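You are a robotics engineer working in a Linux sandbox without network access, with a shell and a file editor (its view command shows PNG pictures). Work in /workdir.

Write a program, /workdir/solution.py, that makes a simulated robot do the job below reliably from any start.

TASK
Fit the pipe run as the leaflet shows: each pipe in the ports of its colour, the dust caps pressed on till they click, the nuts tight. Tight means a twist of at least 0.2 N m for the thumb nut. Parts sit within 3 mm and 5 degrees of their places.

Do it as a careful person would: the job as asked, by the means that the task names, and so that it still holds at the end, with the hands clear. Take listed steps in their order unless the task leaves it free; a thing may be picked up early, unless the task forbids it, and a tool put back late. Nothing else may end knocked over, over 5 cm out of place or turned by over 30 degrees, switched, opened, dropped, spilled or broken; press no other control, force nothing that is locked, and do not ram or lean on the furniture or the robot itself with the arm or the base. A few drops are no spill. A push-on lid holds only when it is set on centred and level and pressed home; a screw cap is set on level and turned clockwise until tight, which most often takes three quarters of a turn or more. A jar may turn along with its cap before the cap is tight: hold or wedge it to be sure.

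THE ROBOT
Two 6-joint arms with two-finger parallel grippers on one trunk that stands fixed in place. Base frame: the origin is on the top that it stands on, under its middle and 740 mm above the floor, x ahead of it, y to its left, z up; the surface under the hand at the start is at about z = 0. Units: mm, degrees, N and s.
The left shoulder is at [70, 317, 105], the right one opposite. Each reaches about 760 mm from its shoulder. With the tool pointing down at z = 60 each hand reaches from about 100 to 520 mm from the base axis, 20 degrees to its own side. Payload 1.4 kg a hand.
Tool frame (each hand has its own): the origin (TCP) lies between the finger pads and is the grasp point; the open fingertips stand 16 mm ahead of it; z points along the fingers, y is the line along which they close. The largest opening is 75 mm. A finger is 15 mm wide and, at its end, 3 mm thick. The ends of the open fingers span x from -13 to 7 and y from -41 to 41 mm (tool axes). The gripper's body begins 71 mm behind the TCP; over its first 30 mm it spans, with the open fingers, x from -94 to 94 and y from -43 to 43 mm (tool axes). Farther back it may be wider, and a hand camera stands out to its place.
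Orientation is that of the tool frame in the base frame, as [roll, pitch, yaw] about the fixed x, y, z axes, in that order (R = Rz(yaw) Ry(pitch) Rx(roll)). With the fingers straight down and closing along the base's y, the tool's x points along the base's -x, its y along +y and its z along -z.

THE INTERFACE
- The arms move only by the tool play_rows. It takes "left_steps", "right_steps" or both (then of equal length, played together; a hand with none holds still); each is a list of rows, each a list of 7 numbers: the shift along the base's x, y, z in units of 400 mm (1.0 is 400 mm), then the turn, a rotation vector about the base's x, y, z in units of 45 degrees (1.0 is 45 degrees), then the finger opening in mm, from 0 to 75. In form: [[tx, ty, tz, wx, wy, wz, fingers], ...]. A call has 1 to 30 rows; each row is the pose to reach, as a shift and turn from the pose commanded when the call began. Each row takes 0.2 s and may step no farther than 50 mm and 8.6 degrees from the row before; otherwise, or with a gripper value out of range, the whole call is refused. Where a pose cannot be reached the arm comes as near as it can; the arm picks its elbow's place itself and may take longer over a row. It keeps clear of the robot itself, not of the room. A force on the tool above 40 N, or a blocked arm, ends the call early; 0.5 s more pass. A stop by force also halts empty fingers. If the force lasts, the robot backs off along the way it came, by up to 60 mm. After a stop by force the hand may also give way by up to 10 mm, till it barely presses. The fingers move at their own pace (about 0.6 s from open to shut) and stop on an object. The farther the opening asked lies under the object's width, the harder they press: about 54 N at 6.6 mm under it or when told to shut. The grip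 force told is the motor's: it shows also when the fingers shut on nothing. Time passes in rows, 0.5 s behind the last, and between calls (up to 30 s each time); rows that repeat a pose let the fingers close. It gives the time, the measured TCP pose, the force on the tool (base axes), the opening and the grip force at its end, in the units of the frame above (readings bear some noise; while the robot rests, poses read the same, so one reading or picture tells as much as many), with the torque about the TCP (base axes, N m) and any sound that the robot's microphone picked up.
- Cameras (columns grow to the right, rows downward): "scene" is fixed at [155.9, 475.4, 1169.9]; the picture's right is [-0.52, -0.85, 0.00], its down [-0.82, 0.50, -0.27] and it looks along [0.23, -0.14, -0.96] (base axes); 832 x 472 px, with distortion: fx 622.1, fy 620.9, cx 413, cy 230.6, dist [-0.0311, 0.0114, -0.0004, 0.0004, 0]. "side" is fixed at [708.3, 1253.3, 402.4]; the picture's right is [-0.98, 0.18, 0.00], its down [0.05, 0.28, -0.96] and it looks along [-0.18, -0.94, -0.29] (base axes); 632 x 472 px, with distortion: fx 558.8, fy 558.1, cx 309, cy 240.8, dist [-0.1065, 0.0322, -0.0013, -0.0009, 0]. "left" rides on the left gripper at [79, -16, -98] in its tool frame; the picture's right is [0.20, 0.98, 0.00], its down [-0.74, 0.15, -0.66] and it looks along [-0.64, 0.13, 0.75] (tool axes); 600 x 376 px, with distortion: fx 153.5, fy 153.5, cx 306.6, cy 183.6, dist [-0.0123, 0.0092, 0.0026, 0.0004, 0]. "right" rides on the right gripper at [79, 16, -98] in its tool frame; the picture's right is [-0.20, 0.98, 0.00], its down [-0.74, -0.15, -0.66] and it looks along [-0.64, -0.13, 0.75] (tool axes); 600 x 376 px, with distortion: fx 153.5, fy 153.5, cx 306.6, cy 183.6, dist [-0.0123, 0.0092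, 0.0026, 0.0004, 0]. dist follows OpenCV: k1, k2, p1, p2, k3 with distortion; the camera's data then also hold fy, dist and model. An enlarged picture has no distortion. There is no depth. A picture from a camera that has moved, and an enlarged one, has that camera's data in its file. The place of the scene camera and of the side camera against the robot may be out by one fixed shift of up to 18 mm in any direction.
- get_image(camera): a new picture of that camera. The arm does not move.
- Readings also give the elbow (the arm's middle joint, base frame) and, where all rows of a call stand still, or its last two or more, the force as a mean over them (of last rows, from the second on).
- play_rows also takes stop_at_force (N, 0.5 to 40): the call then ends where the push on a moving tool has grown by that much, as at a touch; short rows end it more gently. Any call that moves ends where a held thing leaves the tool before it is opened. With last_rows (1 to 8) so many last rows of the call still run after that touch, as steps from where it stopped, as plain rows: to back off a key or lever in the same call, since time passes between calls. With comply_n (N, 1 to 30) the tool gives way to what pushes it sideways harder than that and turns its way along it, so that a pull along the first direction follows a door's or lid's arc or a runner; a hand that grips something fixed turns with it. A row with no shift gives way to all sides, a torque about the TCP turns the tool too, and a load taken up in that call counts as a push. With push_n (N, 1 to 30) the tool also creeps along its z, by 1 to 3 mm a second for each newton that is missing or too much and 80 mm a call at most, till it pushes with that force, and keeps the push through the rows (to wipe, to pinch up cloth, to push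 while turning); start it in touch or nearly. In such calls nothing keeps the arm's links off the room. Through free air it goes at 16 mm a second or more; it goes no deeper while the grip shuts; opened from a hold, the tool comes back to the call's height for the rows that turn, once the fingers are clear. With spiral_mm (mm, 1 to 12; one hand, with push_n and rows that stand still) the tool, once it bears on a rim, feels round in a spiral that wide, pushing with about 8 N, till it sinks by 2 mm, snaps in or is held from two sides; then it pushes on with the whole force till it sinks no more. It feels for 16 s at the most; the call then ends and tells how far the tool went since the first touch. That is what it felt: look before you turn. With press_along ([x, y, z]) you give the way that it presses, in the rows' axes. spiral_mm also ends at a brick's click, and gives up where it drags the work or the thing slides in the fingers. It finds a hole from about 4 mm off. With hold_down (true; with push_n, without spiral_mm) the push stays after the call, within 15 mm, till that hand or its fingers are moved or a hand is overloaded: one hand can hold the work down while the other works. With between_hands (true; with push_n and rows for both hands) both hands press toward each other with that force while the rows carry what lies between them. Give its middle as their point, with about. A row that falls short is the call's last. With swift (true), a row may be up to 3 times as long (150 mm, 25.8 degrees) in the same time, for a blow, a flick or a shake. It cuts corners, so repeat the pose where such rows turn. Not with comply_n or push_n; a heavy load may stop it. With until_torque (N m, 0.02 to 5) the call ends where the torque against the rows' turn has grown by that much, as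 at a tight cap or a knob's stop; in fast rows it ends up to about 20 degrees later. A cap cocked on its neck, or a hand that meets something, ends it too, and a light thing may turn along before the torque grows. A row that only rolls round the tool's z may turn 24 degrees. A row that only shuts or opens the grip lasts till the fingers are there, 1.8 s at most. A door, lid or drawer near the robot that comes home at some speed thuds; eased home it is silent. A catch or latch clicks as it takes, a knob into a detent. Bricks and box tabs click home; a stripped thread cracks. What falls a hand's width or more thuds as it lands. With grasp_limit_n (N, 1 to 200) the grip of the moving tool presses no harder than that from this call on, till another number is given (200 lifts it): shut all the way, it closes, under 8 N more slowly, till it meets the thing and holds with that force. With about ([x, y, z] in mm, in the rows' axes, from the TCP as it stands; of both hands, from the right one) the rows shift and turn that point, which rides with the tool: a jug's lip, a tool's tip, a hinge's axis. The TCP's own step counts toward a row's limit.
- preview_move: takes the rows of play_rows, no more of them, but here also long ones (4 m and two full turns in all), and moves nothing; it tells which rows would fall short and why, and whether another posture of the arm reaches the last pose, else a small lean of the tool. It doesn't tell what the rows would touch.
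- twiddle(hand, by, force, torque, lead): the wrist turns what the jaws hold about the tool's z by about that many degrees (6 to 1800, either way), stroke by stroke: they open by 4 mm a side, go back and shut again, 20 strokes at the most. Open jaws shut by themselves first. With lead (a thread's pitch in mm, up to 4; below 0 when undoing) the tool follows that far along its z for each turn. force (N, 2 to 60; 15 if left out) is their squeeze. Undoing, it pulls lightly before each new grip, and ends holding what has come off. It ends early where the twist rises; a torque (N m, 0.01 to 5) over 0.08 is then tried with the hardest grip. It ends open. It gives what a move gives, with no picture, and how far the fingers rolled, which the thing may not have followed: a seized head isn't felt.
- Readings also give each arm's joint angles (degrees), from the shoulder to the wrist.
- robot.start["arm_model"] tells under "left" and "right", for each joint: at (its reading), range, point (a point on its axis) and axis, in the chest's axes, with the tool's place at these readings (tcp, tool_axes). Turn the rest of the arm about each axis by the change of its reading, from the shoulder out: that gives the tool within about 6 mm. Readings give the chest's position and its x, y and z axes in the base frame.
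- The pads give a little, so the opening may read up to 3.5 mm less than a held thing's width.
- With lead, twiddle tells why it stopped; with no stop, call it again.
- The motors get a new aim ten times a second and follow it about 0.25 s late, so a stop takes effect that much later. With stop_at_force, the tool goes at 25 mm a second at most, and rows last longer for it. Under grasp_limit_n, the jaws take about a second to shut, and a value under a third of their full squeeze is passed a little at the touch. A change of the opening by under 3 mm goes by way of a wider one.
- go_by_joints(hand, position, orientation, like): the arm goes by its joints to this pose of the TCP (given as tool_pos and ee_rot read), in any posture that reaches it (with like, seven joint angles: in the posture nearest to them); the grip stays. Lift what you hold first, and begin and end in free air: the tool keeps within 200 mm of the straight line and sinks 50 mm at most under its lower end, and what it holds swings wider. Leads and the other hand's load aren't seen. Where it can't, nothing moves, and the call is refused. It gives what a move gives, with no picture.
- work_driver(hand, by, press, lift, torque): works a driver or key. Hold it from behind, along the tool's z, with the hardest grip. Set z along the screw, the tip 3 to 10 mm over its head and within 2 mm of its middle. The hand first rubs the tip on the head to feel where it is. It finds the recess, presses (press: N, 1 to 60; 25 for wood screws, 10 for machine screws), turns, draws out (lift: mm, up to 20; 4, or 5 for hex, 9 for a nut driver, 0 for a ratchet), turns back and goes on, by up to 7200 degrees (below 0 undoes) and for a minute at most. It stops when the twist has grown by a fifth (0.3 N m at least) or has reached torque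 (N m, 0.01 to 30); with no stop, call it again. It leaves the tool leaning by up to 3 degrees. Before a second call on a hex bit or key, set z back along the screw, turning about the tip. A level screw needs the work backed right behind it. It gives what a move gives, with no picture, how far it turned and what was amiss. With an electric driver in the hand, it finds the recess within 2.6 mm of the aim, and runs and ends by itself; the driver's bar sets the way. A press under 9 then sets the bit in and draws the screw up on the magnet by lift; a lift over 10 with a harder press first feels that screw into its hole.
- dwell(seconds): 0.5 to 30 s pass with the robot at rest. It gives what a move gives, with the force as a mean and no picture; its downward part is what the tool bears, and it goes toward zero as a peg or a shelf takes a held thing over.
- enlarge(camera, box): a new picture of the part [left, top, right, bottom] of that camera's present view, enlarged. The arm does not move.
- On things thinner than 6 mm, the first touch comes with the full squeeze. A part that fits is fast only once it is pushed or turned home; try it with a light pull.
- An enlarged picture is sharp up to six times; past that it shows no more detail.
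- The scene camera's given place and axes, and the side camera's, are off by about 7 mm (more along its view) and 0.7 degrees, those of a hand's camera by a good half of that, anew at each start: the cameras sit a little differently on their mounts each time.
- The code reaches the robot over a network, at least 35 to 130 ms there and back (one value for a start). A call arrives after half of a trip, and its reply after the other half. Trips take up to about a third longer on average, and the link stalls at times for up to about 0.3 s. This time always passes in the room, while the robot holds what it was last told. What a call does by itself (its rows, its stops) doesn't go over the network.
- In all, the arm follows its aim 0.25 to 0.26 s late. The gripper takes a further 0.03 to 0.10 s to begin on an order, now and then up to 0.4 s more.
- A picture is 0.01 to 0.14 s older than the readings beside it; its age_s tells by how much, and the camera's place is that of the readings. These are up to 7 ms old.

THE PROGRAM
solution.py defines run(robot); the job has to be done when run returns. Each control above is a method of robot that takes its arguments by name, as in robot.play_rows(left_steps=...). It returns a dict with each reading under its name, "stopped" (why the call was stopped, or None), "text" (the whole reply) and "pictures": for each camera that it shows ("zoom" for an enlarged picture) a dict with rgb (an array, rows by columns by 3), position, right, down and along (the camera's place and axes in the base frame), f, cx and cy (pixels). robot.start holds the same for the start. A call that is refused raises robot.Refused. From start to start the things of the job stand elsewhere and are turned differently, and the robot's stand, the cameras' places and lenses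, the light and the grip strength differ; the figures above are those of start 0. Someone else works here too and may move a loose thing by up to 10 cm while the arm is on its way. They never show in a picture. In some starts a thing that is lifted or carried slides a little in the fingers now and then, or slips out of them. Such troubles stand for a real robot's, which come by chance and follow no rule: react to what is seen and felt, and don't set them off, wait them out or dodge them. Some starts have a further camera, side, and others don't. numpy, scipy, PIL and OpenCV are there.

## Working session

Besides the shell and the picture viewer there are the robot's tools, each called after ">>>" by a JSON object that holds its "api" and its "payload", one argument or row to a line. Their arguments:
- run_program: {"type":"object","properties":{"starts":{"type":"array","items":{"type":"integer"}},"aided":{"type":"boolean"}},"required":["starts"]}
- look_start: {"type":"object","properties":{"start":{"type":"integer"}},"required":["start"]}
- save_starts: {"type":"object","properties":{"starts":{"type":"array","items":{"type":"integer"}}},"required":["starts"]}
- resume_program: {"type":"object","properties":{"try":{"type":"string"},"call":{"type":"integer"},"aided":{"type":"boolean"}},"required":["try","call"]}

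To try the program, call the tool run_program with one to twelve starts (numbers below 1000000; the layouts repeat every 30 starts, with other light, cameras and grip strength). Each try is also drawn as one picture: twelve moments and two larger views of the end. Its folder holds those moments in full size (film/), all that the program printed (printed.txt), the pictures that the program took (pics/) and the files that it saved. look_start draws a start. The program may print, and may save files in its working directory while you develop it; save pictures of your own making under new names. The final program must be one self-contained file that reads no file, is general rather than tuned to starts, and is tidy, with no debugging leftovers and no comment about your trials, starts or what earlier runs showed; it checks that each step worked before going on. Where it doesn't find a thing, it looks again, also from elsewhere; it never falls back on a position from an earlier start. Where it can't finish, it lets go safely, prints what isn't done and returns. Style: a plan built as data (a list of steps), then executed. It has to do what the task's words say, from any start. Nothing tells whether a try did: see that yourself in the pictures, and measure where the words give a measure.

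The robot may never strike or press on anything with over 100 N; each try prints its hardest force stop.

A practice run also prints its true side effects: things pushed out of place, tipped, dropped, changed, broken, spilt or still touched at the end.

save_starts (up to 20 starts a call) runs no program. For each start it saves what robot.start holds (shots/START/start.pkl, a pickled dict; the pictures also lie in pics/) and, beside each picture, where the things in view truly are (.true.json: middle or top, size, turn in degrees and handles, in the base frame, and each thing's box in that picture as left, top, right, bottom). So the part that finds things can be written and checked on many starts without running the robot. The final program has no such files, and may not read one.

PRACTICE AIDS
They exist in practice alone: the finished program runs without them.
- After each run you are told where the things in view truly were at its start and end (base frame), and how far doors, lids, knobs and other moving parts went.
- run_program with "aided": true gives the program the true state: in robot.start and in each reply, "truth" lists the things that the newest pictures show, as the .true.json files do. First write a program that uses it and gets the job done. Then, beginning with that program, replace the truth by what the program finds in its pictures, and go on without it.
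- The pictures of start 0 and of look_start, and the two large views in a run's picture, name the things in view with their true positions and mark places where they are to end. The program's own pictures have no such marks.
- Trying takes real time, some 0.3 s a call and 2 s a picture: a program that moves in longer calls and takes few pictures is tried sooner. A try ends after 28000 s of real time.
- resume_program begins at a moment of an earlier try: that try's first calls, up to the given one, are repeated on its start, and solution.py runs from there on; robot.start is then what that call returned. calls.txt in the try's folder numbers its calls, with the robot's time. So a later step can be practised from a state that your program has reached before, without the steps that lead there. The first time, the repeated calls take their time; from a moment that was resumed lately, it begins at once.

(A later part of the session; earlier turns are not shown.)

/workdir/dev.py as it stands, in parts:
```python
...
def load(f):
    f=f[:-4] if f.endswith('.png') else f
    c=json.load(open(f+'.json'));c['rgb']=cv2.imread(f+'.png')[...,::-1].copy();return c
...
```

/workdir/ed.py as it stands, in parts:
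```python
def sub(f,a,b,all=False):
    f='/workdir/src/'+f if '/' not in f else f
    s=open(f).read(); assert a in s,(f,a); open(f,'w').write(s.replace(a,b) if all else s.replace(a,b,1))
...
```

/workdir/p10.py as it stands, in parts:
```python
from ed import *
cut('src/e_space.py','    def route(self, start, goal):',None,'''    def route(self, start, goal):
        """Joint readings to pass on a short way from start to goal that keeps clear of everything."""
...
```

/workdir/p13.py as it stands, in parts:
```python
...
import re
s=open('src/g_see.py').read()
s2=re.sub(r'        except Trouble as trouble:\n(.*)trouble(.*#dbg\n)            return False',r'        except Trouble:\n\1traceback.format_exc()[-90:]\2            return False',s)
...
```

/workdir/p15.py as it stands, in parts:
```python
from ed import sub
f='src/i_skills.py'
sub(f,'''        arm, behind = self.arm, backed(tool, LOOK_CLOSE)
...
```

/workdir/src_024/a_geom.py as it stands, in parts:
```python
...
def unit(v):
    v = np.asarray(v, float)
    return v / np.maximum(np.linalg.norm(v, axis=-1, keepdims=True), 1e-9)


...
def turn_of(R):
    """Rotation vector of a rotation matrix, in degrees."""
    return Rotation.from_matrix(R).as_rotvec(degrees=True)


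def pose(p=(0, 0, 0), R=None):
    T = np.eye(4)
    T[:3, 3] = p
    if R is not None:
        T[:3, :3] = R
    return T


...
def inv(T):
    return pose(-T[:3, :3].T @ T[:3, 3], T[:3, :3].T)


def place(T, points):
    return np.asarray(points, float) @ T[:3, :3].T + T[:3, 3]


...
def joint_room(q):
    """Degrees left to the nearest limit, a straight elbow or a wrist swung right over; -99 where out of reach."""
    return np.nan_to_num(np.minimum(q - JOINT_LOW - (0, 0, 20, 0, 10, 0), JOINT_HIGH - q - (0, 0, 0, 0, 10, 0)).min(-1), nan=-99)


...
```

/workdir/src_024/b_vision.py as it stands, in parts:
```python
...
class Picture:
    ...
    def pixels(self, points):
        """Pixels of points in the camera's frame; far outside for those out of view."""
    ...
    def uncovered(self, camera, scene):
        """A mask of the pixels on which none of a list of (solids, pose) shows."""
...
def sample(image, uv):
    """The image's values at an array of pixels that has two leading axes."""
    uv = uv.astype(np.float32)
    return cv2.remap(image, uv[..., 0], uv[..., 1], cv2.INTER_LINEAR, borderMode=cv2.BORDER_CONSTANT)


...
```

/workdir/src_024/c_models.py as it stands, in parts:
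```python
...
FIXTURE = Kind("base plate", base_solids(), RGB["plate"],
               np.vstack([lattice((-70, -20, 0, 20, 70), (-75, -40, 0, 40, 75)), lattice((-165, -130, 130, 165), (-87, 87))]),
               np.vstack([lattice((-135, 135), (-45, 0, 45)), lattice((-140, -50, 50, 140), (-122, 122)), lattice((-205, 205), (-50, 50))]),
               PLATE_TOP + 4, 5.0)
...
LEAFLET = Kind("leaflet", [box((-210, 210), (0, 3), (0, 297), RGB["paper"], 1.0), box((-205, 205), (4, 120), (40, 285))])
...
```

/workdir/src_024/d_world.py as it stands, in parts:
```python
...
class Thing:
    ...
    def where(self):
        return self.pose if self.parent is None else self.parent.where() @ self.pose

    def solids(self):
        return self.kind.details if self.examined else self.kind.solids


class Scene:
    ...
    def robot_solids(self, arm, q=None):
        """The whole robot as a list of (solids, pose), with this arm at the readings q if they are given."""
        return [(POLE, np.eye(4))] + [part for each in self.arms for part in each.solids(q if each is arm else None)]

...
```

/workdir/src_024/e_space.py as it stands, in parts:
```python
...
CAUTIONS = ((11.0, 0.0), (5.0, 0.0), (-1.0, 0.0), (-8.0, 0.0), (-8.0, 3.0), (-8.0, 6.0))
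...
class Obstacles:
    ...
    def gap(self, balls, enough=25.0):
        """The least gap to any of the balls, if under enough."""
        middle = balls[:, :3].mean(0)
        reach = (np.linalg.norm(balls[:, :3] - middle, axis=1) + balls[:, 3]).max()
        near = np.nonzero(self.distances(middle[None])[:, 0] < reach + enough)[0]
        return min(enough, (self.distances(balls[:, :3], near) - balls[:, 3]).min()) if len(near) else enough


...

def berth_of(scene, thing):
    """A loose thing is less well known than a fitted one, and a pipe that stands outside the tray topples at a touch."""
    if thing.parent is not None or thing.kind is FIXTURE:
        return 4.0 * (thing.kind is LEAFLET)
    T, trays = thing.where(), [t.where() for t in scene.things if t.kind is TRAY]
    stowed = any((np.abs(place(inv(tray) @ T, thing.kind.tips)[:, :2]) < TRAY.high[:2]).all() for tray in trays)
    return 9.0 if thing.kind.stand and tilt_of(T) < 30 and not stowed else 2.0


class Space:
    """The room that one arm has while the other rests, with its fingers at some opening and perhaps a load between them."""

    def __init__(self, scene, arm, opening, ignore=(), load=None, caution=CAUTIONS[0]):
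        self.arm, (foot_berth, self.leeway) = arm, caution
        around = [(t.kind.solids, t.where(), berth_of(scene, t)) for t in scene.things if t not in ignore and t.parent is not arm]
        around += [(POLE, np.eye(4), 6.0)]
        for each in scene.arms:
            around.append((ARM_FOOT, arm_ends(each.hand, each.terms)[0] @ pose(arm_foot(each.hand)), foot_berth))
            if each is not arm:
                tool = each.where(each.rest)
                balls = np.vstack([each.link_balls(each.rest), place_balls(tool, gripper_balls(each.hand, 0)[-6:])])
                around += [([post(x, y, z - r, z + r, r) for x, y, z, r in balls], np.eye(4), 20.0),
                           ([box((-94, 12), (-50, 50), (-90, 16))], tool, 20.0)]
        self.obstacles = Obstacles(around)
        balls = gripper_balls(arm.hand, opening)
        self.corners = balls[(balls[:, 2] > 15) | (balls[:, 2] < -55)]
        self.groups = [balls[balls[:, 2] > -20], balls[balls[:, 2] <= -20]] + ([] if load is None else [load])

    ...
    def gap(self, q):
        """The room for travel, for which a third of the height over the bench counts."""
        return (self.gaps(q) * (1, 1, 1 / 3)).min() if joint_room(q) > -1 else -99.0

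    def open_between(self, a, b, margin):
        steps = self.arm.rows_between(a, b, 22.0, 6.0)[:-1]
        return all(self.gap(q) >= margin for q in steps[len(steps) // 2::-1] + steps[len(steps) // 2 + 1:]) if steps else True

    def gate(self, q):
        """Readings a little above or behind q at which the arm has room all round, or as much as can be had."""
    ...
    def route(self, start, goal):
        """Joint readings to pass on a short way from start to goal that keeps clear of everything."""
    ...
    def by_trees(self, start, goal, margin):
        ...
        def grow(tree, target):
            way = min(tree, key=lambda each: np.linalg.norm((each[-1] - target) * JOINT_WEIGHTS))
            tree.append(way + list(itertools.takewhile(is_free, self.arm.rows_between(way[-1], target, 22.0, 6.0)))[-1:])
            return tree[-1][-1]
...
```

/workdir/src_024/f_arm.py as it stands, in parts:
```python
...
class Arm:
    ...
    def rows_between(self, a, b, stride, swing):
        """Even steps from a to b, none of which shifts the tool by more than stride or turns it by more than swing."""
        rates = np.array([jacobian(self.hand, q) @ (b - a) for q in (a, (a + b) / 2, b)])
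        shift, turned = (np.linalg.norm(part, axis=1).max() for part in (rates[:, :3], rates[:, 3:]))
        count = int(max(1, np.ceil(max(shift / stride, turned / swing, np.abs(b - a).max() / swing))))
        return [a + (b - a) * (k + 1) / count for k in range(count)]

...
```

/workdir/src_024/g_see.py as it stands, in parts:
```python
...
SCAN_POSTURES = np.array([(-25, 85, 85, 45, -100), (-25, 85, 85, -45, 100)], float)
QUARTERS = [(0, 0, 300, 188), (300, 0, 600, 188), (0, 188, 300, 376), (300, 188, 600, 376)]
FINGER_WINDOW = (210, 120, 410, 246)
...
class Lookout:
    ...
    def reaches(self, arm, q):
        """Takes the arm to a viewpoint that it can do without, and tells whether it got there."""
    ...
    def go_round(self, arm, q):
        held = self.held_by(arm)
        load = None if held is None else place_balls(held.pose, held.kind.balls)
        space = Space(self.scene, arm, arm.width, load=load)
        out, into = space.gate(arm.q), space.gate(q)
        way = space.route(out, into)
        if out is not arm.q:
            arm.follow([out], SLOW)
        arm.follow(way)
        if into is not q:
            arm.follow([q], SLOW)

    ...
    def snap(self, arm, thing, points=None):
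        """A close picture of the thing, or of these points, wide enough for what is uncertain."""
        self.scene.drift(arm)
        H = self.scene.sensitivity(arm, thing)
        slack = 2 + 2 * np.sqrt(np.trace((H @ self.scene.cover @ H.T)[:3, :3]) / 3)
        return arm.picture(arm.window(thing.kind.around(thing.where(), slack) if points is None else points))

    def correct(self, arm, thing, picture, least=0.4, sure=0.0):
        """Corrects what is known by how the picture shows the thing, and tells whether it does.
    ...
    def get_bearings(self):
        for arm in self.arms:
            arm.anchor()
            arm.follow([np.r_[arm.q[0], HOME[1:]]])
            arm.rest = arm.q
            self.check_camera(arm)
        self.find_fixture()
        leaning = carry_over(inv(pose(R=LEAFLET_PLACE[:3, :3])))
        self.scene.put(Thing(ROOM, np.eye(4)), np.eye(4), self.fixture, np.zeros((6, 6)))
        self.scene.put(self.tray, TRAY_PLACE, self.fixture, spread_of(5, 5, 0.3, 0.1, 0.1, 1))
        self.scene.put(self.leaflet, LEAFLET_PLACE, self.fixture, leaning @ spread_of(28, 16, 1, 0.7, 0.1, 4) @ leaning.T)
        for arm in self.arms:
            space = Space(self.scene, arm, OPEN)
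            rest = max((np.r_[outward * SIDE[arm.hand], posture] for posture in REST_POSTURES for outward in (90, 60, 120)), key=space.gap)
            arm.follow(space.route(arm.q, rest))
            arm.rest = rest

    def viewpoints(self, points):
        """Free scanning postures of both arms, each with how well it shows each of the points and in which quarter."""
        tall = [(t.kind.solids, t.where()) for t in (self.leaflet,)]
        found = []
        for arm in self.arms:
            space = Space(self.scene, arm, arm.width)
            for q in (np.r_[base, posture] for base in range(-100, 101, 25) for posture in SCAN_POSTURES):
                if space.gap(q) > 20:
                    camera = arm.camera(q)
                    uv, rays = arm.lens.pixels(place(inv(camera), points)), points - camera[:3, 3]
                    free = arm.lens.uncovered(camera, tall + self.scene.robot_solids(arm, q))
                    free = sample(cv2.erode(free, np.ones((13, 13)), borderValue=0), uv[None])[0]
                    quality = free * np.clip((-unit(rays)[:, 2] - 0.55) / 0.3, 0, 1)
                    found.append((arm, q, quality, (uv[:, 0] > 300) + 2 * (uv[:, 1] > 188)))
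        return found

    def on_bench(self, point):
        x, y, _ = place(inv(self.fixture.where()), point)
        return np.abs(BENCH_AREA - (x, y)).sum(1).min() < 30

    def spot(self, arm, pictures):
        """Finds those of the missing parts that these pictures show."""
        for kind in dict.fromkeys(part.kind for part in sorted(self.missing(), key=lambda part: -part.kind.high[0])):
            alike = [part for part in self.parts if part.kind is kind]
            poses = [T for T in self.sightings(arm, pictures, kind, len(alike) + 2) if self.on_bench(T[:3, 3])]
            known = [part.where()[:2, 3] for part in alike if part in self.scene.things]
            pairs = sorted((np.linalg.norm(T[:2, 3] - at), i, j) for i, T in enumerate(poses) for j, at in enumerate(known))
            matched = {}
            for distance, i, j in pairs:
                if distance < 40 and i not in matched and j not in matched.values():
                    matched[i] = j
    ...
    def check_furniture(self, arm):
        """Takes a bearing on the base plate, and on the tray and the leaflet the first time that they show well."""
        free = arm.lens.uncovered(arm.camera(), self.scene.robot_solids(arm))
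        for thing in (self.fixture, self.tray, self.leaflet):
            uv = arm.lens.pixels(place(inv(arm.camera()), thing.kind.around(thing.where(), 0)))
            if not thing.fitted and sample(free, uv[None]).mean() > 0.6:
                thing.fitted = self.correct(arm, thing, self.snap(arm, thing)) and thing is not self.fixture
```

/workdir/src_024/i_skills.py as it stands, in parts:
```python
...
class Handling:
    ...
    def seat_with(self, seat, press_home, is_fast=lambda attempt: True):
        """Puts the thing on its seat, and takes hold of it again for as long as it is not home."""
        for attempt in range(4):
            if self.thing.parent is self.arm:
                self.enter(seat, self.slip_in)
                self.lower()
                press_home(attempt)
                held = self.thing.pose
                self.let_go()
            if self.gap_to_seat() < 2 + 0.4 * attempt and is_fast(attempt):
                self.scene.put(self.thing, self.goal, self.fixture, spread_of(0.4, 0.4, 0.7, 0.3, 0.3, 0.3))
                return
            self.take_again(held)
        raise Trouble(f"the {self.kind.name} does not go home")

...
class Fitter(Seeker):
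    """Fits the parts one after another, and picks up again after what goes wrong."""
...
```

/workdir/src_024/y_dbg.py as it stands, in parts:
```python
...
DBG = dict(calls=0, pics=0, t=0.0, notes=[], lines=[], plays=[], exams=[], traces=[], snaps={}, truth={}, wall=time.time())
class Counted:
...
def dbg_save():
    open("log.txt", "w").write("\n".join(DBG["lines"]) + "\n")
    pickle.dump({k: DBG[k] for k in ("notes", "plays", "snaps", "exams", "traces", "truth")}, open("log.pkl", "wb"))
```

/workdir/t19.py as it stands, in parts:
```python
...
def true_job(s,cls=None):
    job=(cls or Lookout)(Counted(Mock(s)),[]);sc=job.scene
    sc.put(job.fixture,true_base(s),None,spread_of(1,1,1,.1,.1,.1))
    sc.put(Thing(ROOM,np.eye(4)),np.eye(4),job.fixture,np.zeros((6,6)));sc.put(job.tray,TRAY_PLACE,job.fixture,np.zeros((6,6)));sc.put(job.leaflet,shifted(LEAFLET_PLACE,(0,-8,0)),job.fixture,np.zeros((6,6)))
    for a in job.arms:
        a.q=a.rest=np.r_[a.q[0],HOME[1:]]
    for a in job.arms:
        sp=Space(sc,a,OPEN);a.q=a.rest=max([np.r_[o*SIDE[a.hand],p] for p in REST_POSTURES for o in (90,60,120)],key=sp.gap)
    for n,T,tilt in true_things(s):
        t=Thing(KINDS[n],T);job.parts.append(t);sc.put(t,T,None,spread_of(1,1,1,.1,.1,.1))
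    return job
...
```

```bash
cd /workdir; cat > p16.py <<'E'
from ed import sub
f='src/e_space.py'
sub(f,'''def berth_of(scene, thing):
    """A loose thing is less well known than a fitted one, and a pipe that stands outside the tray topples at a touch."""
    if thing.parent is not None or thing.kind is FIXTURE:
        return 4.0 * (thing.kind is LEAFLET)
''','''def berth_of(scene, thing, shyness):
    """A loose thing is less well known than a fitted one. The leaflet and a pipe that stands outside the tray topple at a touch."""
    if thing.kind is LEAFLET:
        return shyness + (4.0 if thing.fitted else 25.0)
    if thing.parent is not None or thing.kind is FIXTURE:
        return 0.0
''')
sub(f,'''    """The room that one arm has while the other rests, with its fingers at some opening and perhaps a load between them."""

    def __init__(self, scene, arm, opening, ignore=(), load=None, caution=CAUTIONS[0]):
        self.arm, (foot_berth, self.leeway) = arm, caution
        around = [(t.kind.solids, t.where(), berth_of(scene, t)) for t in scene.things if t not in ignore and t.parent is not arm]
''','''    """The room that one arm has while the other rests, with its fingers at some opening and perhaps a load between them.

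    shyness is how much farther than usual it keeps from the leaflet."""

    def __init__(self, scene, arm, opening, ignore=(), load=None, caution=CAUTIONS[0], shyness=0.0):
        self.arm, (foot_berth, self.leeway) = arm, caution
        self.least_joint_room = min(-1.0, joint_room(arm.q) - 0.5)
        self.swing = 6.0 if load is None else min(6.0, 1000 / np.linalg.norm(load[:, :3], axis=1).max())
        around = [(t.kind.solids, t.where(), berth_of(scene, t, shyness)) for t in scene.things if t not in ignore and t.parent is not arm]
''')
sub(f,"if joint_room(q) > -1 else -99.0","if joint_room(q) > self.least_joint_room else -99.0")
sub(f,"steps = self.arm.rows_between(a, b, 22.0, 6.0)[:-1]","steps = self.arm.rows_between(a, b, 22.0, self.swing)[:-1]")
sub(f,"self.arm.rows_between(way[-1], target, 22.0, 6.0)","self.arm.rows_between(way[-1], target, 22.0, self.swing)")
f='src/g_see.py'
sub(f,'''        space = Space(self.scene, arm, arm.width, load=load)
        out, into = space.gate(arm.q), space.gate(q)
        way = space.route(out, into)
''','''        spaces = [Space(self.scene, arm, arm.width, load=load, shyness=shyness) for shyness in (24.0, 12.0, 0.0)]
        out, into = spaces[-1].gate(arm.q), spaces[-1].gate(q)
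        way = max(spaces, key=lambda space: min(space.gap(out), space.gap(into), 15.5)).route(out, into)
''')
sub(f,'''QUARTERS = [''','''READING_POSTURE = np.array([-25, 85, 70, 0, 0], float)
QUARTERS = [''')
sub(f,'''            arm.rest = rest

    def viewpoints(self, points):
        """Free scanning postures of both arms, each with how well it shows each of the points and in which quarter."""
        tall = [(t.kind.solids, t.where()) for t in (self.leaflet,)]
        found = []
        for arm in self.arms:
            space = Space(self.scene, arm, arm.width)
            for q in (np.r_[base, posture] for base in range(-100, 101, 25) for posture in SCAN_POSTURES):
                if space.gap(q) > 20:
                    camera = arm.camera(q)
                    uv, rays = arm.lens.pixels(place(inv(camera), points)), points - camera[:3, 3]
                    free = arm.lens.uncovered(camera, tall + self.scene.robot_solids(arm, q))
                    free = sample(cv2.erode(free, np.ones((13, 13)), borderValue=0), uv[None])[0]
                    quality = free * np.clip((-unit(rays)[:, 2] - 0.55) / 0.3, 0, 1)
                    found.append((arm, q, quality, (uv[:, 0] > 300) + 2 * (uv[:, 1] > 188)))
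        return found
''','''            arm.rest = rest
        self.measure_leaflet()

    def outlooks(self, postures, points, screens=()):
        """Free readings of both arms in these postures, with the points' pixels and whether they show past the robot and the screens."""
        for arm in self.arms:
            space = Space(self.scene, arm, arm.width)
            for q in (np.r_[base, posture] for base in range(-100, 101, 25) for posture in postures):
                if space.gap(q) > 20:
                    uv = arm.lens.pixels(place(inv(arm.camera(q)), points))
                    free = arm.lens.uncovered(arm.camera(q), [*screens, *self.scene.robot_solids(arm, q)])
                    yield arm, q, uv, sample(cv2.erode(free, np.ones((13, 13)), borderValue=0), uv[None])[0]

    def measure_leaflet(self):
        """Looks at the leaflet from where its outline shows best, until two views have placed it."""
        outline, views = place(self.leaflet.where(), LEAFLET.solids[0].edges[0][::20]), 0
        options = [(free.mean() ** 3 / np.linalg.norm(arm.camera(q)[:3, 3] - outline.mean(0)), arm, q)
                   for arm, q, _, free in self.outlooks([READING_POSTURE], outline)]
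        for _, arm, q in sorted(options, key=lambda option: -option[0])[:5]:
            if views < 2 and self.reaches(arm, q):
                views += self.correct(arm, self.leaflet, self.snap(arm, self.leaflet), 0.5)
                self.leaflet.fitted |= views > 0
                self.check_furniture(arm)

    def viewpoints(self, points):
        """Free scanning postures of both arms, each with how well it shows each of the points and in which quarter."""
        found = []
        for arm, q, uv, free in self.outlooks(SCAN_POSTURES, points, [(LEAFLET.solids, self.leaflet.where())]):
            steep = np.clip((-unit(points - arm.camera(q)[:3, 3])[:, 2] - 0.55) / 0.3, 0, 1)
            found.append((arm, q, free * steep, (uv[:, 0] > 300) + 2 * (uv[:, 1] > 188)))
        return found
''')
sub('src/i_skills.py',"2 + 0.4 * attempt","2 + 0.6 * attempt")
E
grep -n "0.4 \* attempt" src/i_skills.py; python3 p16.py && sed -i 's/sc.put(job.leaflet,shifted(LEAFLET_PLACE,(0,-8,0)),job.fixture,np.zeros((6,6)))/&;job.leaflet.fitted=True/' t19.py && python3 build.py && cat t71.py && python3 t71.py 2>&1 | tail -5; cat build.py
```

```text
301:            if self.gap_to_seat() < 2 + 0.4 * attempt and is_fast(attempt):
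2809 lines
from t33 import *
job=snap('024_start102',1030,12)
R=[a for a in job.arms if a.hand=='right'][0]
R.q=np.array([59.62,55.55,14.32,86.73,-21.02,-49.15]);R.width=36
sp=Space(job.scene,R,R.width)
print('room',joint_room(R.q),sp.gaps(R.q),'rest',R.rest,sp.gaps(R.rest),sp.gate(R.q))
for q in R.rows_between(R.q,R.rest,22,6)[:6]: print(q,sp.gaps(q),joint_room(q))
try: print(sp.route(sp.gate(R.q),sp.gate(R.rest)))
except Trouble as t: print(t)
[ 52.38  52.47  18.71  86.4  -20.   -46.77] [ 25.    25.   149.97] -3.2922580645161297
[ 49.97  51.45  20.17  86.3  -19.66 -45.98] [ 25.    25.   151.83] -1.8296774193548373
[ 47.55  50.42  21.63  86.19 -19.32 -45.19] [ 25.    25.   153.51] -0.36709677419354847
[ 45.14  49.4   23.1   86.08 -18.99 -44.39] [ 25.    25.   155.13] 1.0954838709677404
[array([-90.,  -8., 105.,  80.,   0.,   0.])]
import sys,glob,pickle,base64
# python3 build.py [tail.py|final] [rundir call]: library + tail -> solution.py ; with rundir+call embeds that snapshot as RESUME
a=sys.argv[1:];final=a[:1]==['final']
files=sorted(glob.glob('/workdir/src/[a-%s]_*.py'%('x' if final else 'y')))
src=''.join(open(f).read() for f in files)
if not final:
    if len(a)>2:
        S=pickle.load(open(f'/workdir/runs/{a[1]}/log.pkl','rb'))['snaps'][int(a[2])];print(S[0])
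        src+=f"\nRESUME = base64.b64decode({base64.b64encode(S[1])!r})\nDBG['calls'] = {int(a[2])}\n"
    else: src+="\nRESUME = None\n"
src+=open(a[0] if a and not final else '/workdir/src/z_run.py').read()
if final: src=''.join(l for l in src.splitlines(True) if '#dbg' not in l)
open('/workdir/solution.py','w').write(src);compile(src,'solution.py','exec');print(len(src.splitlines()),'lines')
```

```bash
cd /workdir; cat > tail_lf.py <<'E'

def run(robot):
    robot = Counted(robot)
    fitter = Fitter(robot, [])
    try:
        fitter.get_bearings()
    except Exception:
        print(traceback.format_exc()[-400:])
    for l in DBG["lines"]:
        if "leaflet" in l or "TROUBLE" in l: print(l[:110])
    print(fitter.leaflet.pose[:3, 3].round(), turn_of(fitter.leaflet.pose[:3, :3]).round(1), DBG["t"]); dbg_save()
E
python3 build.py tail_lf.py; ls *.py | tr '\n' ' '; cat mv.py
```

```text
2784 lines
build.py dev.py e2.py e3.py e4.py e5.py e6.py e7.py e8.py e9.py ed.py ex.py geo0.py lf.py lint.py mock.py mont.py mv.py p1.py p10.py p11.py p12.py p13.py p14.py p15.py p16.py p2.py p3.py p4.py p5.py p6.py p7.py p8.py p9.py solution.py t1.py t10.py t11.py t12.py t13.py t14.py t15.py t16.py t17.py t18.py t19.py t2.py t20.py t21.py t22.py t23.py t24.py t25.py t26.py t27.py t28.py t29.py t3.py t30.py t31.py t32.py t33.py t34.py t35.py t36.py t37.py t38.py t39.py t4.py t40.py t41.py t42.py t43.py t44.py t45.py t46.py t47.py t48.py t49.py t5.py t50.py t51.py t52.py t53.py t54.py t55.py t56.py t57.py t58.py t59.py t6.py t60.py t61.py t62.py t63.py t64.py t65.py t66.py t67.py t68.py t69.py t7.py t70.py t71.py t72.py t73.py t74.py t75.py t8.py t9.py tail_lf.py truth.py view.py # python3 mv.py cols scale [raw] run:call ... : overlays for listed (run, picture call) pairs -> v/a.png
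from view import *
c,sc=int(sys.argv[1]),float(sys.argv[2]);ims=[];lab=[]
for a in sys.argv[3:]:
    if a=='raw': continue
    r,calls=a.split(':');N=run_log(r)['notes']
    for call in map(int,calls.split(',')):
        n=[n for n in N if call in n['pics']]
        if n: ims.append(overlay(r,n[-1],n[-1]['pics'].index(call),'raw' in sys.argv,max(1,sc)));lab.append(f"{r[9:]}:{call} {n[-1]['support']:.2f}")
        else: ims.append(cv2.resize(run_pic(r,call).rgb[...,::-1],None,fx=max(1,sc),fy=max(1,sc)));lab.append(f"{r[9:]}:{call}")
mont(ims,'/workdir/v/a.png',c,min(sc,1),lab)
```

>>> {"api": "run_program", "payload": {
  "starts": [181,180,182,184,188,191,192,194],
  "aided": true
}}

```text
start 181: the program ran to its end; ended at 76 s after 47 calls; force stops 0; side effects: none; picture: runs/025_start181/film.png
truly, at the start (base frame, mm): red banded pipe middle [342.0, 595.0, 27.0], turned 0.0 degrees; yellow banded pipe middle [226.0, 455.0, 23.0], turned 6.0 degrees; blue banded pipe middle [342.0, 558.0, 27.0], turned 0.0 degrees; green banded pipe middle [342.0, 669.0, 39.0], turned 0.0 degrees; purple banded pipe middle [342.0, 632.0, 39.0], turned 0.0 degrees; black clamp block middle [242.0, 0.0, 9.0], turned 178.0 degrees; black clamp block middle [401.0, 31.0, 9.0], turned -103.0 degrees; brown clamp block middle [135.0, -180.0, 12.0], turned -87.0 degrees; brown clamp block middle [419.0, 230.0, 12.0], turned 179.0 degrees; cream clamp block middle [84.0, 159.0, 8.0], turned -129.0 degrees; cream clamp block middle [358.0, -29.0, 8.0], turned -92.0 degrees; thumb nut middle [65.0, -57.0, 10.0], turned 111.0 degrees; thumb nut middle [391.0, -223.0, 10.0], turned -130.0 degrees; thumb nut middle [395.0, -96.0, 10.0], turned 103.0 degrees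; thumb nut middle [569.0, -7.0, 10.0], turned 68.0 degrees; dust cap middle [514.0, -92.0, 9.0], turned 143.0 degrees
truly, at the end (base frame, mm): red banded pipe middle [342.0, 595.0, 27.0], turned 0.0 degrees; yellow banded pipe middle [226.0, 455.0, 23.0], turned 6.0 degrees; blue banded pipe middle [342.0, 558.0, 27.0], turned 0.0 degrees; green banded pipe middle [342.0, 669.0, 39.0], turned 0.0 degrees; purple banded pipe middle [342.0, 632.0, 39.0], turned 0.0 degrees; black clamp block middle [242.0, 0.0, 9.0], turned 178.0 degrees; black clamp block middle [401.0, 31.0, 9.0], turned -103.0 degrees; brown clamp block middle [135.0, -180.0, 12.0], turned -87.0 degrees; brown clamp block middle [419.0, 230.0, 12.0], turned 179.0 degrees; cream clamp block middle [84.0, 159.0, 8.0], turned -129.0 degrees; cream clamp block middle [358.0, -29.0, 8.0], turned -92.0 degrees; thumb nut middle [65.0, -57.0, 10.0], turned 111.0 degrees; thumb nut middle [391.0, -223.0, 10.0], turned -130.0 degrees; thumb nut middle [395.0, -96.0, 10.0], turned 103.0 degrees; thumb nut middle [569.0, -7.0, 10.0], turned 68.0 degrees; dust cap middle [514.0, -92.0, 9.0], turned 143.0 degrees
[32 54s] correct r leaflet pic [32] NO sup 0.37 n 128 moved [  2.7  -7.8 -23.9  -0.9  -3.    2.8] at [456. 280
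[33 54s] correct r leaflet pic [33] NO sup 0.37 n 128 moved [  2.5  -7.5 -23.9  -0.9  -3.    2.9] at [456. 280
[36 58s] correct r leaflet pic [36] NO sup 0.31 n 110 moved [  4.7   1.8 -12.8   0.   -3.2   2.9] at [470. 278
[39 58s] correct r leaflet pic [39] ok sup 0.52 n 168 moved [ -3.4 -16.6  -9.7   0.4  -1.7   2.9] at [472. 276
[44 73s] correct l leaflet pic [44] ok sup 0.56 n 259 moved [-5.4  2.6 18.7  2.4  1.6 -0.4] at [484. 282.  20.
[47 76s] correct l leaflet pic [47] ok sup 0.56 n 247 moved [-1.7 -1.9 -1.7 -0.   0.3 -0.1] at [467. 279.   5.
[ -3. 163.   5.] [-30.1  -0.9   3.3] 75.8

start 180: the program ran to its end; ended at 49 s after 33 calls; force stops 0; side effects: none; picture: runs/025_start180/film.png
truly, at the start (base frame, mm): red banded pipe middle [626.0, 333.0, 23.0], turned -127.0 degrees; yellow banded pipe middle [681.0, 480.0, 27.0], turned -45.0 degrees; blue banded pipe middle [707.0, 506.0, 27.0], turned -45.0 degrees; green banded pipe middle [786.0, 585.0, 39.0], turned -45.0 degrees; purple banded pipe middle [759.0, 559.0, 39.0], turned -45.0 degrees; black clamp block middle [348.0, 188.0, 9.0], turned -140.0 degrees; black clamp block middle [371.0, -112.0, 9.0], turned -158.0 degrees; brown clamp block middle [196.0, 65.0, 12.0], turned 42.0 degrees; brown clamp block middle [371.0, 70.0, 12.0], turned -133.0 degrees; cream clamp block middle [190.0, 269.0, 8.0], turned 30.0 degrees; cream clamp block middle [443.0, 135.0, 8.0], turned 135.0 degrees; thumb nut middle [260.0, 416.0, 10.0], turned -60.0 degrees; thumb nut middle [307.0, -171.0, 10.0], turned -145.0 degrees; thumb nut middle [135.0, -69.0, 10.0], turned 145.0 degrees; thumb nut middle [252.0, 134.0, 10.0], turned -100.0 degrees; dust cap middle [122.0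, 374.0, 9.0], turned -9.0 degrees
truly, at the end (base frame, mm): red banded pipe middle [626.0, 333.0, 23.0], turned -127.0 degrees; yellow banded pipe middle [681.0, 480.0, 27.0], turned -45.0 degrees; blue banded pipe middle [707.0, 506.0, 27.0], turned -45.0 degrees; green banded pipe middle [786.0, 585.0, 39.0], turned -45.0 degrees; purple banded pipe middle [759.0, 559.0, 39.0], turned -45.0 degrees; black clamp block middle [348.0, 188.0, 9.0], turned -140.0 degrees; black clamp block middle [371.0, -112.0, 9.0], turned -158.0 degrees; brown clamp block middle [196.0, 65.0, 12.0], turned 42.0 degrees; brown clamp block middle [371.0, 70.0, 12.0], turned -133.0 degrees; cream clamp block middle [190.0, 269.0, 8.0], turned 30.0 degrees; cream clamp block middle [443.0, 135.0, 8.0], turned 135.0 degrees; thumb nut middle [260.0, 416.0, 10.0], turned -60.0 degrees; thumb nut middle [307.0, -171.0, 10.0], turned -145.0 degrees; thumb nut middle [135.0, -69.0, 10.0], turned 145.0 degrees; thumb nut middle [252.0, 134.0, 10.0], turned -100.0 degrees; dust cap middle [122.0, 374.0, 9.0], turned -9.0 degrees
[29 46s] correct l leaflet pic [29] ok sup 0.53 n 258 moved [  7.6 -11.4  -4.2  -0.5   0.6  -0.1] at [608. 203
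[32 49s] correct l leaflet pic [32] ok sup 0.54 n 215 moved [ 3.9  1.4 -1.1 -0.  -0.1 -0.4] at [606. 195.   3.
[ 21. 183.   5.] [-30.3   0.1  -0.5] 48.6

start 182: the program ran to its end; ended at 78 s after 49 calls; force stops 0; side effects: none; picture: runs/025_start182/film.png
truly, at the start (base frame, mm): red banded pipe middle [342.0, 95.0, 27.0], turned 0.0 degrees; yellow banded pipe middle [343.0, -41.0, 23.0], turned 174.0 degrees; blue banded pipe middle [342.0, 58.0, 27.0], turned 0.0 degrees; green banded pipe middle [342.0, 169.0, 39.0], turned 0.0 degrees; purple banded pipe middle [342.0, 132.0, 39.0], turned 0.0 degrees; black clamp block middle [204.0, -662.0, 9.0], turned -88.0 degrees; black clamp block middle [416.0, -499.0, 9.0], turned -28.0 degrees; brown clamp block middle [218.0, -466.0, 12.0], turned 45.0 degrees; brown clamp block middle [544.0, -615.0, 12.0], turned -39.0 degrees; cream clamp block middle [140.0, -561.0, 8.0], turned -99.0 degrees; cream clamp block middle [312.0, -510.0, 8.0], turned -8.0 degrees; thumb nut middle [454.0, -640.0, 10.0], turned 44.0 degrees; thumb nut middle [416.0, -760.0, 10.0], turned 134.0 degrees; thumb nut middle [322.0, -639.0, 10.0], turned -77.0 degrees; thumb nut middle [432.0, -325.0, 10.0], turned 32.0 degrees; dust cap middle [384.0, -704.0, 9.0], turned 5.0 degrees
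truly, at the end (base frame, mm): red banded pipe middle [342.0, 95.0, 27.0], turned 0.0 degrees; yellow banded pipe middle [343.0, -41.0, 23.0], turned 174.0 degrees; blue banded pipe middle [342.0, 58.0, 27.0], turned 0.0 degrees; green banded pipe middle [342.0, 169.0, 39.0], turned 0.0 degrees; purple banded pipe middle [342.0, 132.0, 39.0], turned 0.0 degrees; black clamp block middle [204.0, -662.0, 9.0], turned -88.0 degrees; black clamp block middle [416.0, -499.0, 9.0], turned -28.0 degrees; brown clamp block middle [218.0, -466.0, 12.0], turned 45.0 degrees; brown clamp block middle [544.0, -615.0, 12.0], turned -39.0 degrees; cream clamp block middle [140.0, -561.0, 8.0], turned -99.0 degrees; cream clamp block middle [312.0, -510.0, 8.0], turned -8.0 degrees; thumb nut middle [454.0, -640.0, 10.0], turned 44.0 degrees; thumb nut middle [416.0, -760.0, 10.0], turned 134.0 degrees; thumb nut middle [322.0, -639.0, 10.0], turned -77.0 degrees; thumb nut middle [432.0, -325.0, 10.0], turned 32.0 degrees; dust cap middle [384.0, -704.0, 9.0], turned 5.0 degrees
[29 45s] correct r leaflet pic [29] NO sup 0.46 n 174 moved [ 22.    2.1 -12.5  -1.1  -1.7  -2.6] at [ 487. -2
[30 45s] correct r leaflet pic [30] ok sup 0.45 n 176 moved [ 22.    2.1 -12.5  -1.   -1.7  -2.6] at [ 487. -2
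[35 58s] correct l leaflet pic [35] NO sup 0.48 n 191 moved [ 13.6 -10.6  11.6  -0.   -3.    0.5] at [ 491. -2
[39 62s] correct l leaflet pic [39] NO sup 0.50 n 212 moved [ 3.8 -8.1 -7.8  0.  -0.2  0.8] at [ 478. -219.   
[45 74s] correct r leaflet pic [45] ok sup 0.51 n 250 moved [-1.7  0.4  2.4  0.3  0.3  0.8] at [ 490. -214.   
[48 77s] correct r leaflet pic [48] NO sup 0.47 n 197 moved [ 2.2  0.1  0.3  0.2 -0.2 -0.2] at [ 492. -222.   
[ -1. 182.   5.] [-30.3   0.1  -0.2] 77.3

start 184: the program ran to its end; ended at 86 s after 51 calls; force stops 0; side effects: none; picture: runs/025_start184/film.png
truly, at the start (base frame, mm): red banded pipe middle [400.0, 440.0, 23.0], turned -157.0 degrees; yellow banded pipe middle [366.0, 108.0, 25.0], turned -49.0 degrees; blue banded pipe middle [342.0, 258.0, 27.0], turned 0.0 degrees; green banded pipe middle [342.0, 369.0, 39.0], turned 0.0 degrees; purple banded pipe middle [342.0, 332.0, 39.0], turned 0.0 degrees; black clamp block middle [230.0, -251.0, 9.0], turned -86.0 degrees; black clamp block middle [421.0, -255.0, 9.0], turned -92.0 degrees; brown clamp block middle [291.0, -303.0, 12.0], turned -87.0 degrees; brown clamp block middle [260.0, -544.0, 12.0], turned 100.0 degrees; cream clamp block middle [256.0, -360.0, 8.0], turned -83.0 degrees; cream clamp block middle [539.0, -336.0, 8.0], turned -98.0 degrees; thumb nut middle [169.0, 21.0, 10.0], turned -19.0 degrees; thumb nut middle [17.0, -194.0, 10.0], turned 24.0 degrees; thumb nut middle [310.0, -437.0, 10.0], turned 13.0 degrees; thumb nut middle [81.0, -426.0, 10.0], turned -161.0 degrees; dust cap middle [419.0, -307.0, 9.0], turned 57.0 degrees
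truly, at the end (base frame, mm): red banded pipe middle [400.0, 440.0, 23.0], turned -157.0 degrees; yellow banded pipe middle [366.0, 108.0, 25.0], turned -49.0 degrees; blue banded pipe middle [342.0, 258.0, 27.0], turned 0.0 degrees; green banded pipe middle [342.0, 369.0, 39.0], turned 0.0 degrees; purple banded pipe middle [342.0, 332.0, 39.0], turned 0.0 degrees; black clamp block middle [230.0, -251.0, 9.0], turned -86.0 degrees; black clamp block middle [421.0, -255.0, 9.0], turned -92.0 degrees; brown clamp block middle [291.0, -303.0, 12.0], turned -87.0 degrees; brown clamp block middle [260.0, -544.0, 12.0], turned 100.0 degrees; cream clamp block middle [256.0, -360.0, 8.0], turned -83.0 degrees; cream clamp block middle [539.0, -336.0, 8.0], turned -98.0 degrees; thumb nut middle [169.0, 21.0, 10.0], turned -19.0 degrees; thumb nut middle [17.0, -194.0, 10.0], turned 24.0 degrees; thumb nut middle [310.0, -437.0, 10.0], turned 13.0 degrees; thumb nut middle [81.0, -426.0, 10.0], turned -161.0 degrees; dust cap middle [419.0, -307.0, 9.0], turned 57.0 degrees
[29 46s] correct l leaflet pic [29] NO sup 0.30 n 133 moved [-19.  -10.  -12.9  -0.4   1.2  -0.7] at [478.  -4
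[30 46s] correct l leaflet pic [30] NO sup 0.30 n 132 moved [-19.   -9.9 -12.9  -0.4   1.2  -0.7] at [479.  -4
[35 59s] correct r leaflet pic [35] NO sup 0.25 n 132 moved [  2.9 -15.  -28.1  -2.6   1.5  -1.6] at [466. -25
[38 59s] correct r leaflet pic [38] ok sup 0.44 n 229 moved [-10.9 -12.6  -7.6   0.2   0.3  -0.6] at [478. -15
[41 62s] correct r leaflet pic [41] NO sup 0.42 n 244 moved [-2.8 -0.6  3.7  0.4  0.1  0.3] at [479. -12.   8.
[46 74s] correct l leaflet pic [46] NO sup 0.35 n 174 moved [-13.8   5.6  -6.1  -0.2   1.3   0.9] at [480.  -1
[51 86s] correct r leaflet pic [51] NO sup 0.21 n 166 moved [-4.2 -0.2  2.9  0.3  0.4  0.1] at [479. -11.   7.
[-11. 167.   5.] [-30.3   0.1  -0.6] 85.9

start 188: the program ran to its end; ended at 51 s after 32 calls; force stops 0; side effects: none; picture: runs/025_start188/film.png
truly, at the start (base frame, mm): red banded pipe middle [342.0, 395.0, 27.0], turned 0.0 degrees; yellow banded pipe middle [342.0, 321.0, 27.0], turned 0.0 degrees; blue banded pipe middle [342.0, 358.0, 27.0], turned 0.0 degrees; green banded pipe middle [342.0, 469.0, 39.0], turned 0.0 degrees; purple banded pipe middle [342.0, 432.0, 39.0], turned 0.0 degrees; black clamp block middle [265.0, -149.0, 9.0], turned -90.0 degrees; black clamp block middle [422.0, -166.0, 9.0], turned -86.0 degrees; brown clamp block middle [189.0, -197.0, 12.0], turned -94.0 degrees; brown clamp block middle [412.0, -352.0, 12.0], turned -111.0 degrees; cream clamp block middle [343.0, -528.0, 8.0], turned -112.0 degrees; cream clamp block middle [490.0, -237.0, 8.0], turned -96.0 degrees; thumb nut middle [234.0, -411.0, 10.0], turned 113.0 degrees; thumb nut middle [300.0, -366.0, 10.0], turned 46.0 degrees; thumb nut middle [173.0, -372.0, 10.0],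 turned -38.0 degrees; dust cap middle [304.0, -192.0, 9.0], turned 69.0 degrees; dust cap middle [330.0, -243.0, 9.0], turned -138.0 degrees
truly, at the end (base frame, mm): red banded pipe middle [342.0, 395.0, 27.0], turned 0.0 degrees; yellow banded pipe middle [342.0, 321.0, 27.0], turned 0.0 degrees; blue banded pipe middle [342.0, 358.0, 27.0], turned 0.0 degrees; green banded pipe middle [342.0, 469.0, 39.0], turned 0.0 degrees; purple banded pipe middle [342.0, 432.0, 39.0], turned 0.0 degrees; black clamp block middle [265.0, -149.0, 9.0], turned -90.0 degrees; black clamp block middle [422.0, -166.0, 9.0], turned -86.0 degrees; brown clamp block middle [189.0, -197.0, 12.0], turned -94.0 degrees; brown clamp block middle [412.0, -352.0, 12.0], turned -111.0 degrees; cream clamp block middle [343.0, -528.0, 8.0], turned -112.0 degrees; cream clamp block middle [490.0, -237.0, 8.0], turned -96.0 degrees; thumb nut middle [234.0, -411.0, 10.0], turned 113.0 degrees; thumb nut middle [586.0, -170.0, 10.0], turned -9.0 degrees; thumb nut middle [300.0, -366.0, 10.0], turned 46.0 degrees; thumb nut middle [173.0, -372.0, 10.0], turned -38.0 degrees; dust cap middle [304.0, -192.0, 9.0], turned 69.0 degrees
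[29 48s] correct l leaflet pic [29] ok sup 0.57 n 244 moved [ 2.4 -4.9  8.6  1.  -3.2  2. ] at [486.  85.  15.
[32 50s] correct l leaflet pic [32] ok sup 0.57 n 250 moved [-1.   2.1  3.1  0.  -0.1 -0.4] at [480.  85.   7.
[-13. 182.   5.] [-30.4  -0.6   2.3] 50.5

start 191: the program ran to its end; ended at 70 s after 44 calls; force stops 0; side effects: none; picture: runs/025_start191/film.png
truly, at the start (base frame, mm): red banded pipe middle [331.0, 858.0, 23.0], turned 22.0 degrees; yellow banded pipe middle [241.0, 496.0, 25.0], turned 53.0 degrees; blue banded pipe middle [342.0, 658.0, 27.0], turned 0.0 degrees; green banded pipe middle [342.0, 769.0, 39.0], turned 0.0 degrees; purple banded pipe middle [342.0, 732.0, 39.0], turned 0.0 degrees; black clamp block middle [261.0, 143.0, 9.0], turned -89.0 degrees; black clamp block middle [446.0, 139.0, 9.0], turned -89.0 degrees; brown clamp block middle [36.0, 136.0, 12.0], turned -131.0 degrees; brown clamp block middle [447.0, 97.0, 12.0], turned -91.0 degrees; cream clamp block middle [214.0, 13.0, 8.0], turned -14.0 degrees; cream clamp block middle [409.0, -45.0, 8.0], turned 95.0 degrees; thumb nut middle [321.0, -117.0, 10.0], turned -31.0 degrees; thumb nut middle [176.0, -101.0, 10.0], turned 115.0 degrees; thumb nut middle [585.0, 14.0, 10.0], turned 141.0 degrees; thumb nut middle [185.0, 283.0, 10.0], turned -3.0 degrees; dust cap middle [180.0, 237.0, 9.0], turned 118.0 degrees
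truly, at the end (base frame, mm): red banded pipe middle [331.0, 858.0, 23.0], turned 22.0 degrees; yellow banded pipe middle [241.0, 496.0, 25.0], turned 53.0 degrees; blue banded pipe middle [342.0, 658.0, 27.0], turned 0.0 degrees; green banded pipe middle [342.0, 769.0, 39.0], turned 0.0 degrees; purple banded pipe middle [342.0, 732.0, 39.0], turned 0.0 degrees; black clamp block middle [261.0, 143.0, 9.0], turned -89.0 degrees; black clamp block middle [446.0, 139.0, 9.0], turned -89.0 degrees; brown clamp block middle [36.0, 136.0, 12.0], turned -131.0 degrees; brown clamp block middle [447.0, 97.0, 12.0], turned -91.0 degrees; cream clamp block middle [214.0, 13.0, 8.0], turned -14.0 degrees; cream clamp block middle [409.0, -45.0, 8.0], turned 95.0 degrees; thumb nut middle [321.0, -117.0, 10.0], turned -31.0 degrees; thumb nut middle [176.0, -101.0, 10.0], turned 115.0 degrees; thumb nut middle [585.0, 14.0, 10.0], turned 141.0 degrees; thumb nut middle [185.0, 283.0, 10.0], turned -3.0 degrees; dust cap middle [180.0, 237.0, 9.0], turned 118.0 degrees
[26 38s] correct l leaflet pic [26] ok sup 0.58 n 237 moved [-5.9 -9.  -8.2  0.4 -0.1 -1.9] at [481. 385.   2.
[31 50s] correct r leaflet pic [31] NO sup 0.48 n 139 moved [ -0.4 -10.4  15.5   0.    1.4   0.8] at [481. 389
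[34 53s] correct r leaflet pic [34] NO sup 0.47 n 134 moved [  4.5 -12.7  -4.   -1.4   0.9   0.5] at [469. 385
[41 66s] correct l leaflet pic [41] NO sup 0.45 n 240 moved [ 0.   0.2 -1.4 -0.  -0.4  0. ] at [483. 385.   4.
[44 70s] correct l leaflet pic [44] NO sup 0.45 n 246 moved [-0.2 -0.1 -0.3  0.1 -0.   0. ] at [483. 385.   5.
[-10. 175.   5.] [-30.1   0.4  -1.4] 70.0

start 192: the program ran to its end; ended at 108 s after 57 calls; force stops 0; side effects: none; picture: runs/025_start192/film.png
truly, at the start (base frame, mm): red banded pipe middle [333.0, 681.0, 23.0], turned 5.0 degrees; yellow banded pipe middle [442.0, 178.0, 23.0], turned -99.0 degrees; blue banded pipe middle [342.0, 458.0, 27.0], turned 0.0 degrees; green banded pipe middle [342.0, 569.0, 39.0], turned 0.0 degrees; purple banded pipe middle [342.0, 532.0, 39.0], turned 0.0 degrees; black clamp block middle [159.0, -359.0, 9.0], turned -11.0 degrees; black clamp block middle [393.0, -17.0, 9.0], turned -90.0 degrees; brown clamp block middle [274.0, -349.0, 12.0], turned 57.0 degrees; brown clamp block middle [403.0, -91.0, 12.0], turned 93.0 degrees; cream clamp block middle [132.0, 15.0, 8.0], turned -57.0 degrees; cream clamp block middle [396.0, -176.0, 8.0], turned -58.0 degrees; thumb nut middle [280.0, -265.0, 10.0], turned 91.0 degrees; thumb nut middle [565.0, -209.0, 10.0], turned 116.0 degrees; thumb nut middle [531.0, -348.0, 10.0], turned 78.0 degrees; thumb nut middle [171.0, -81.0, 10.0], turned 61.0 degrees; dust cap middle [248.0, -116.0, 9.0], turned 63.0 degrees
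truly, at the end (base frame, mm): red banded pipe middle [333.0, 681.0, 23.0], turned 5.0 degrees; yellow banded pipe middle [442.0, 178.0, 23.0], turned -99.0 degrees; blue banded pipe middle [342.0, 458.0, 27.0], turned 0.0 degrees; green banded pipe middle [342.0, 569.0, 39.0], turned 0.0 degrees; purple banded pipe middle [342.0, 532.0, 39.0], turned 0.0 degrees; black clamp block middle [159.0, -359.0, 9.0], turned -11.0 degrees; black clamp block middle [393.0, -17.0, 9.0], turned -90.0 degrees; brown clamp block middle [274.0, -349.0, 12.0], turned 57.0 degrees; brown clamp block middle [403.0, -91.0, 12.0], turned 93.0 degrees; cream clamp block middle [132.0, 15.0, 8.0], turned -57.0 degrees; cream clamp block middle [396.0, -176.0, 8.0], turned -58.0 degrees; thumb nut middle [280.0, -265.0, 10.0], turned 91.0 degrees; thumb nut middle [565.0, -209.0, 10.0], turned 116.0 degrees; thumb nut middle [531.0, -348.0, 10.0], turned 78.0 degrees; thumb nut middle [171.0, -81.0, 10.0], turned 61.0 degrees; dust cap middle [248.0, -116.0, 9.0], turned 63.0 degrees
[33 58s] correct r leaflet pic [33] NO sup 0.43 n 175 moved [ 5.6  4.2 -4.6 -0.  -0.4 -0.9] at [491. 169.  -1.
[36 58s] correct r leaflet pic [36] ok sup 0.43 n 203 moved [ 0.2  2.8  2.   0.4  0.1 -0.1] at [499. 168.   5.
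[41 72s] correct l leaflet pic [41] NO sup 0.48 n 208 moved [-1.3 -3.  20.5  3.   3.  -1.7] at [506. 169.  24.
[46 84s] correct r leaflet pic [46] NO sup 0.47 n 238 moved [ 0.3 -0.2 -1.3  0.2 -0.2  0. ] at [498. 167.   4.
[51 95s] correct l leaflet pic [51] NO sup 0.45 n 225 moved [-12.5  -8.5   5.3   2.    4.   -1.2] at [494. 180
[56 108s] correct r leaflet pic [56] NO sup 0.49 n 218 moved [-0.8 -0.7 -0.6  0.1 -0.1  0.1] at [498. 168.   5
[  0. 185.   5.] [-30.1   0.   -0.1] 107.7

start 194: the program ran to its end; ended at 85 s after 47 calls; force stops 0; side effects: none; picture: runs/025_start194/film.png
truly, at the start (base frame, mm): red banded pipe middle [342.0, 195.0, 27.0], turned 0.0 degrees; yellow banded pipe middle [342.0, 121.0, 27.0], turned 0.0 degrees; blue banded pipe middle [344.0, 52.0, 25.0], turned 172.0 degrees; green banded pipe middle [342.0, 269.0, 39.0], turned 0.0 degrees; purple banded pipe middle [342.0, 232.0, 39.0], turned 0.0 degrees; black clamp block middle [162.0, -306.0, 9.0], turned -161.0 degrees; black clamp block middle [440.0, -124.0, 9.0], turned -22.0 degrees; brown clamp block middle [257.0, -402.0, 12.0], turned -90.0 degrees; brown clamp block middle [425.0, -348.0, 12.0], turned -2.0 degrees; cream clamp block middle [228.0, -468.0, 8.0], turned -92.0 degrees; cream clamp block middle [448.0, -610.0, 8.0], turned -83.0 degrees; thumb nut middle [311.0, -548.0, 10.0], turned 161.0 degrees; thumb nut middle [451.0, -222.0, 10.0], turned -1.0 degrees; thumb nut middle [110.0, -447.0, 10.0], turned -17.0 degrees; thumb nut middle [417.0, -525.0, 10.0], turned 28.0 degrees; dust cap middle [123.0, -533.0, 9.0], turned 83.0 degrees
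truly, at the end (base frame, mm): red banded pipe middle [342.0, 195.0, 27.0], turned 0.0 degrees; yellow banded pipe middle [342.0, 121.0, 27.0], turned 0.0 degrees; blue banded pipe middle [344.0, 52.0, 25.0], turned 172.0 degrees; green banded pipe middle [342.0, 269.0, 39.0], turned 0.0 degrees; purple banded pipe middle [342.0, 232.0, 39.0], turned 0.0 degrees; black clamp block middle [162.0, -306.0, 9.0], turned -161.0 degrees; black clamp block middle [440.0, -124.0, 9.0], turned -22.0 degrees; brown clamp block middle [257.0, -402.0, 12.0], turned -90.0 degrees; brown clamp block middle [425.0, -348.0, 12.0], turned -2.0 degrees; cream clamp block middle [228.0, -468.0, 8.0], turned -92.0 degrees; cream clamp block middle [448.0, -610.0, 8.0], turned -83.0 degrees; thumb nut middle [311.0, -548.0, 10.0], turned 161.0 degrees; thumb nut middle [451.0, -222.0, 10.0], turned -1.0 degrees; thumb nut middle [110.0, -447.0, 10.0], turned -17.0 degrees; thumb nut middle [417.0, -525.0, 10.0], turned 28.0 degrees; dust cap middle [123.0, -533.0, 9.0], turned 83.0 degrees
[29 47s] correct l leaflet pic [29] NO sup 0.44 n 173 moved [-23.7  17.4   4.6   0.9   1.8   1.4] at [ 495. -1
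[31 47s] correct l leaflet pic [31] ok sup 0.49 n 200 moved [-8.8  9.2  6.3  0.4  0.2 -0.4] at [ 506. -109.   
[36 61s] correct r leaflet pic [36] ok sup 0.54 n 200 moved [10.8 -1.4  6.1  2.  -2.2 -0. ] at [ 507. -120.   
[41 72s] correct l leaflet pic [41] NO sup 0.49 n 241 moved [-1.8  0.4 -3.2 -0.3  0.1  0.2] at [ 500. -110.   
[46 85s] correct r leaflet pic [46] ok sup 0.57 n 273 moved [-2.4 -1.2 -0.3 -0.1 -0.1 -0.1] at [ 500. -109.   
[ -9. 193.   5.] [-30.3   0.1  -0.5] 84.7
```

```bash
cd /workdir; python3 mv.py 3 1 025_start181:32,39,47 025_start184:29,35,41 025_start182:29,39,48 025_start192:33,51,56
```

```text
(no output)
```

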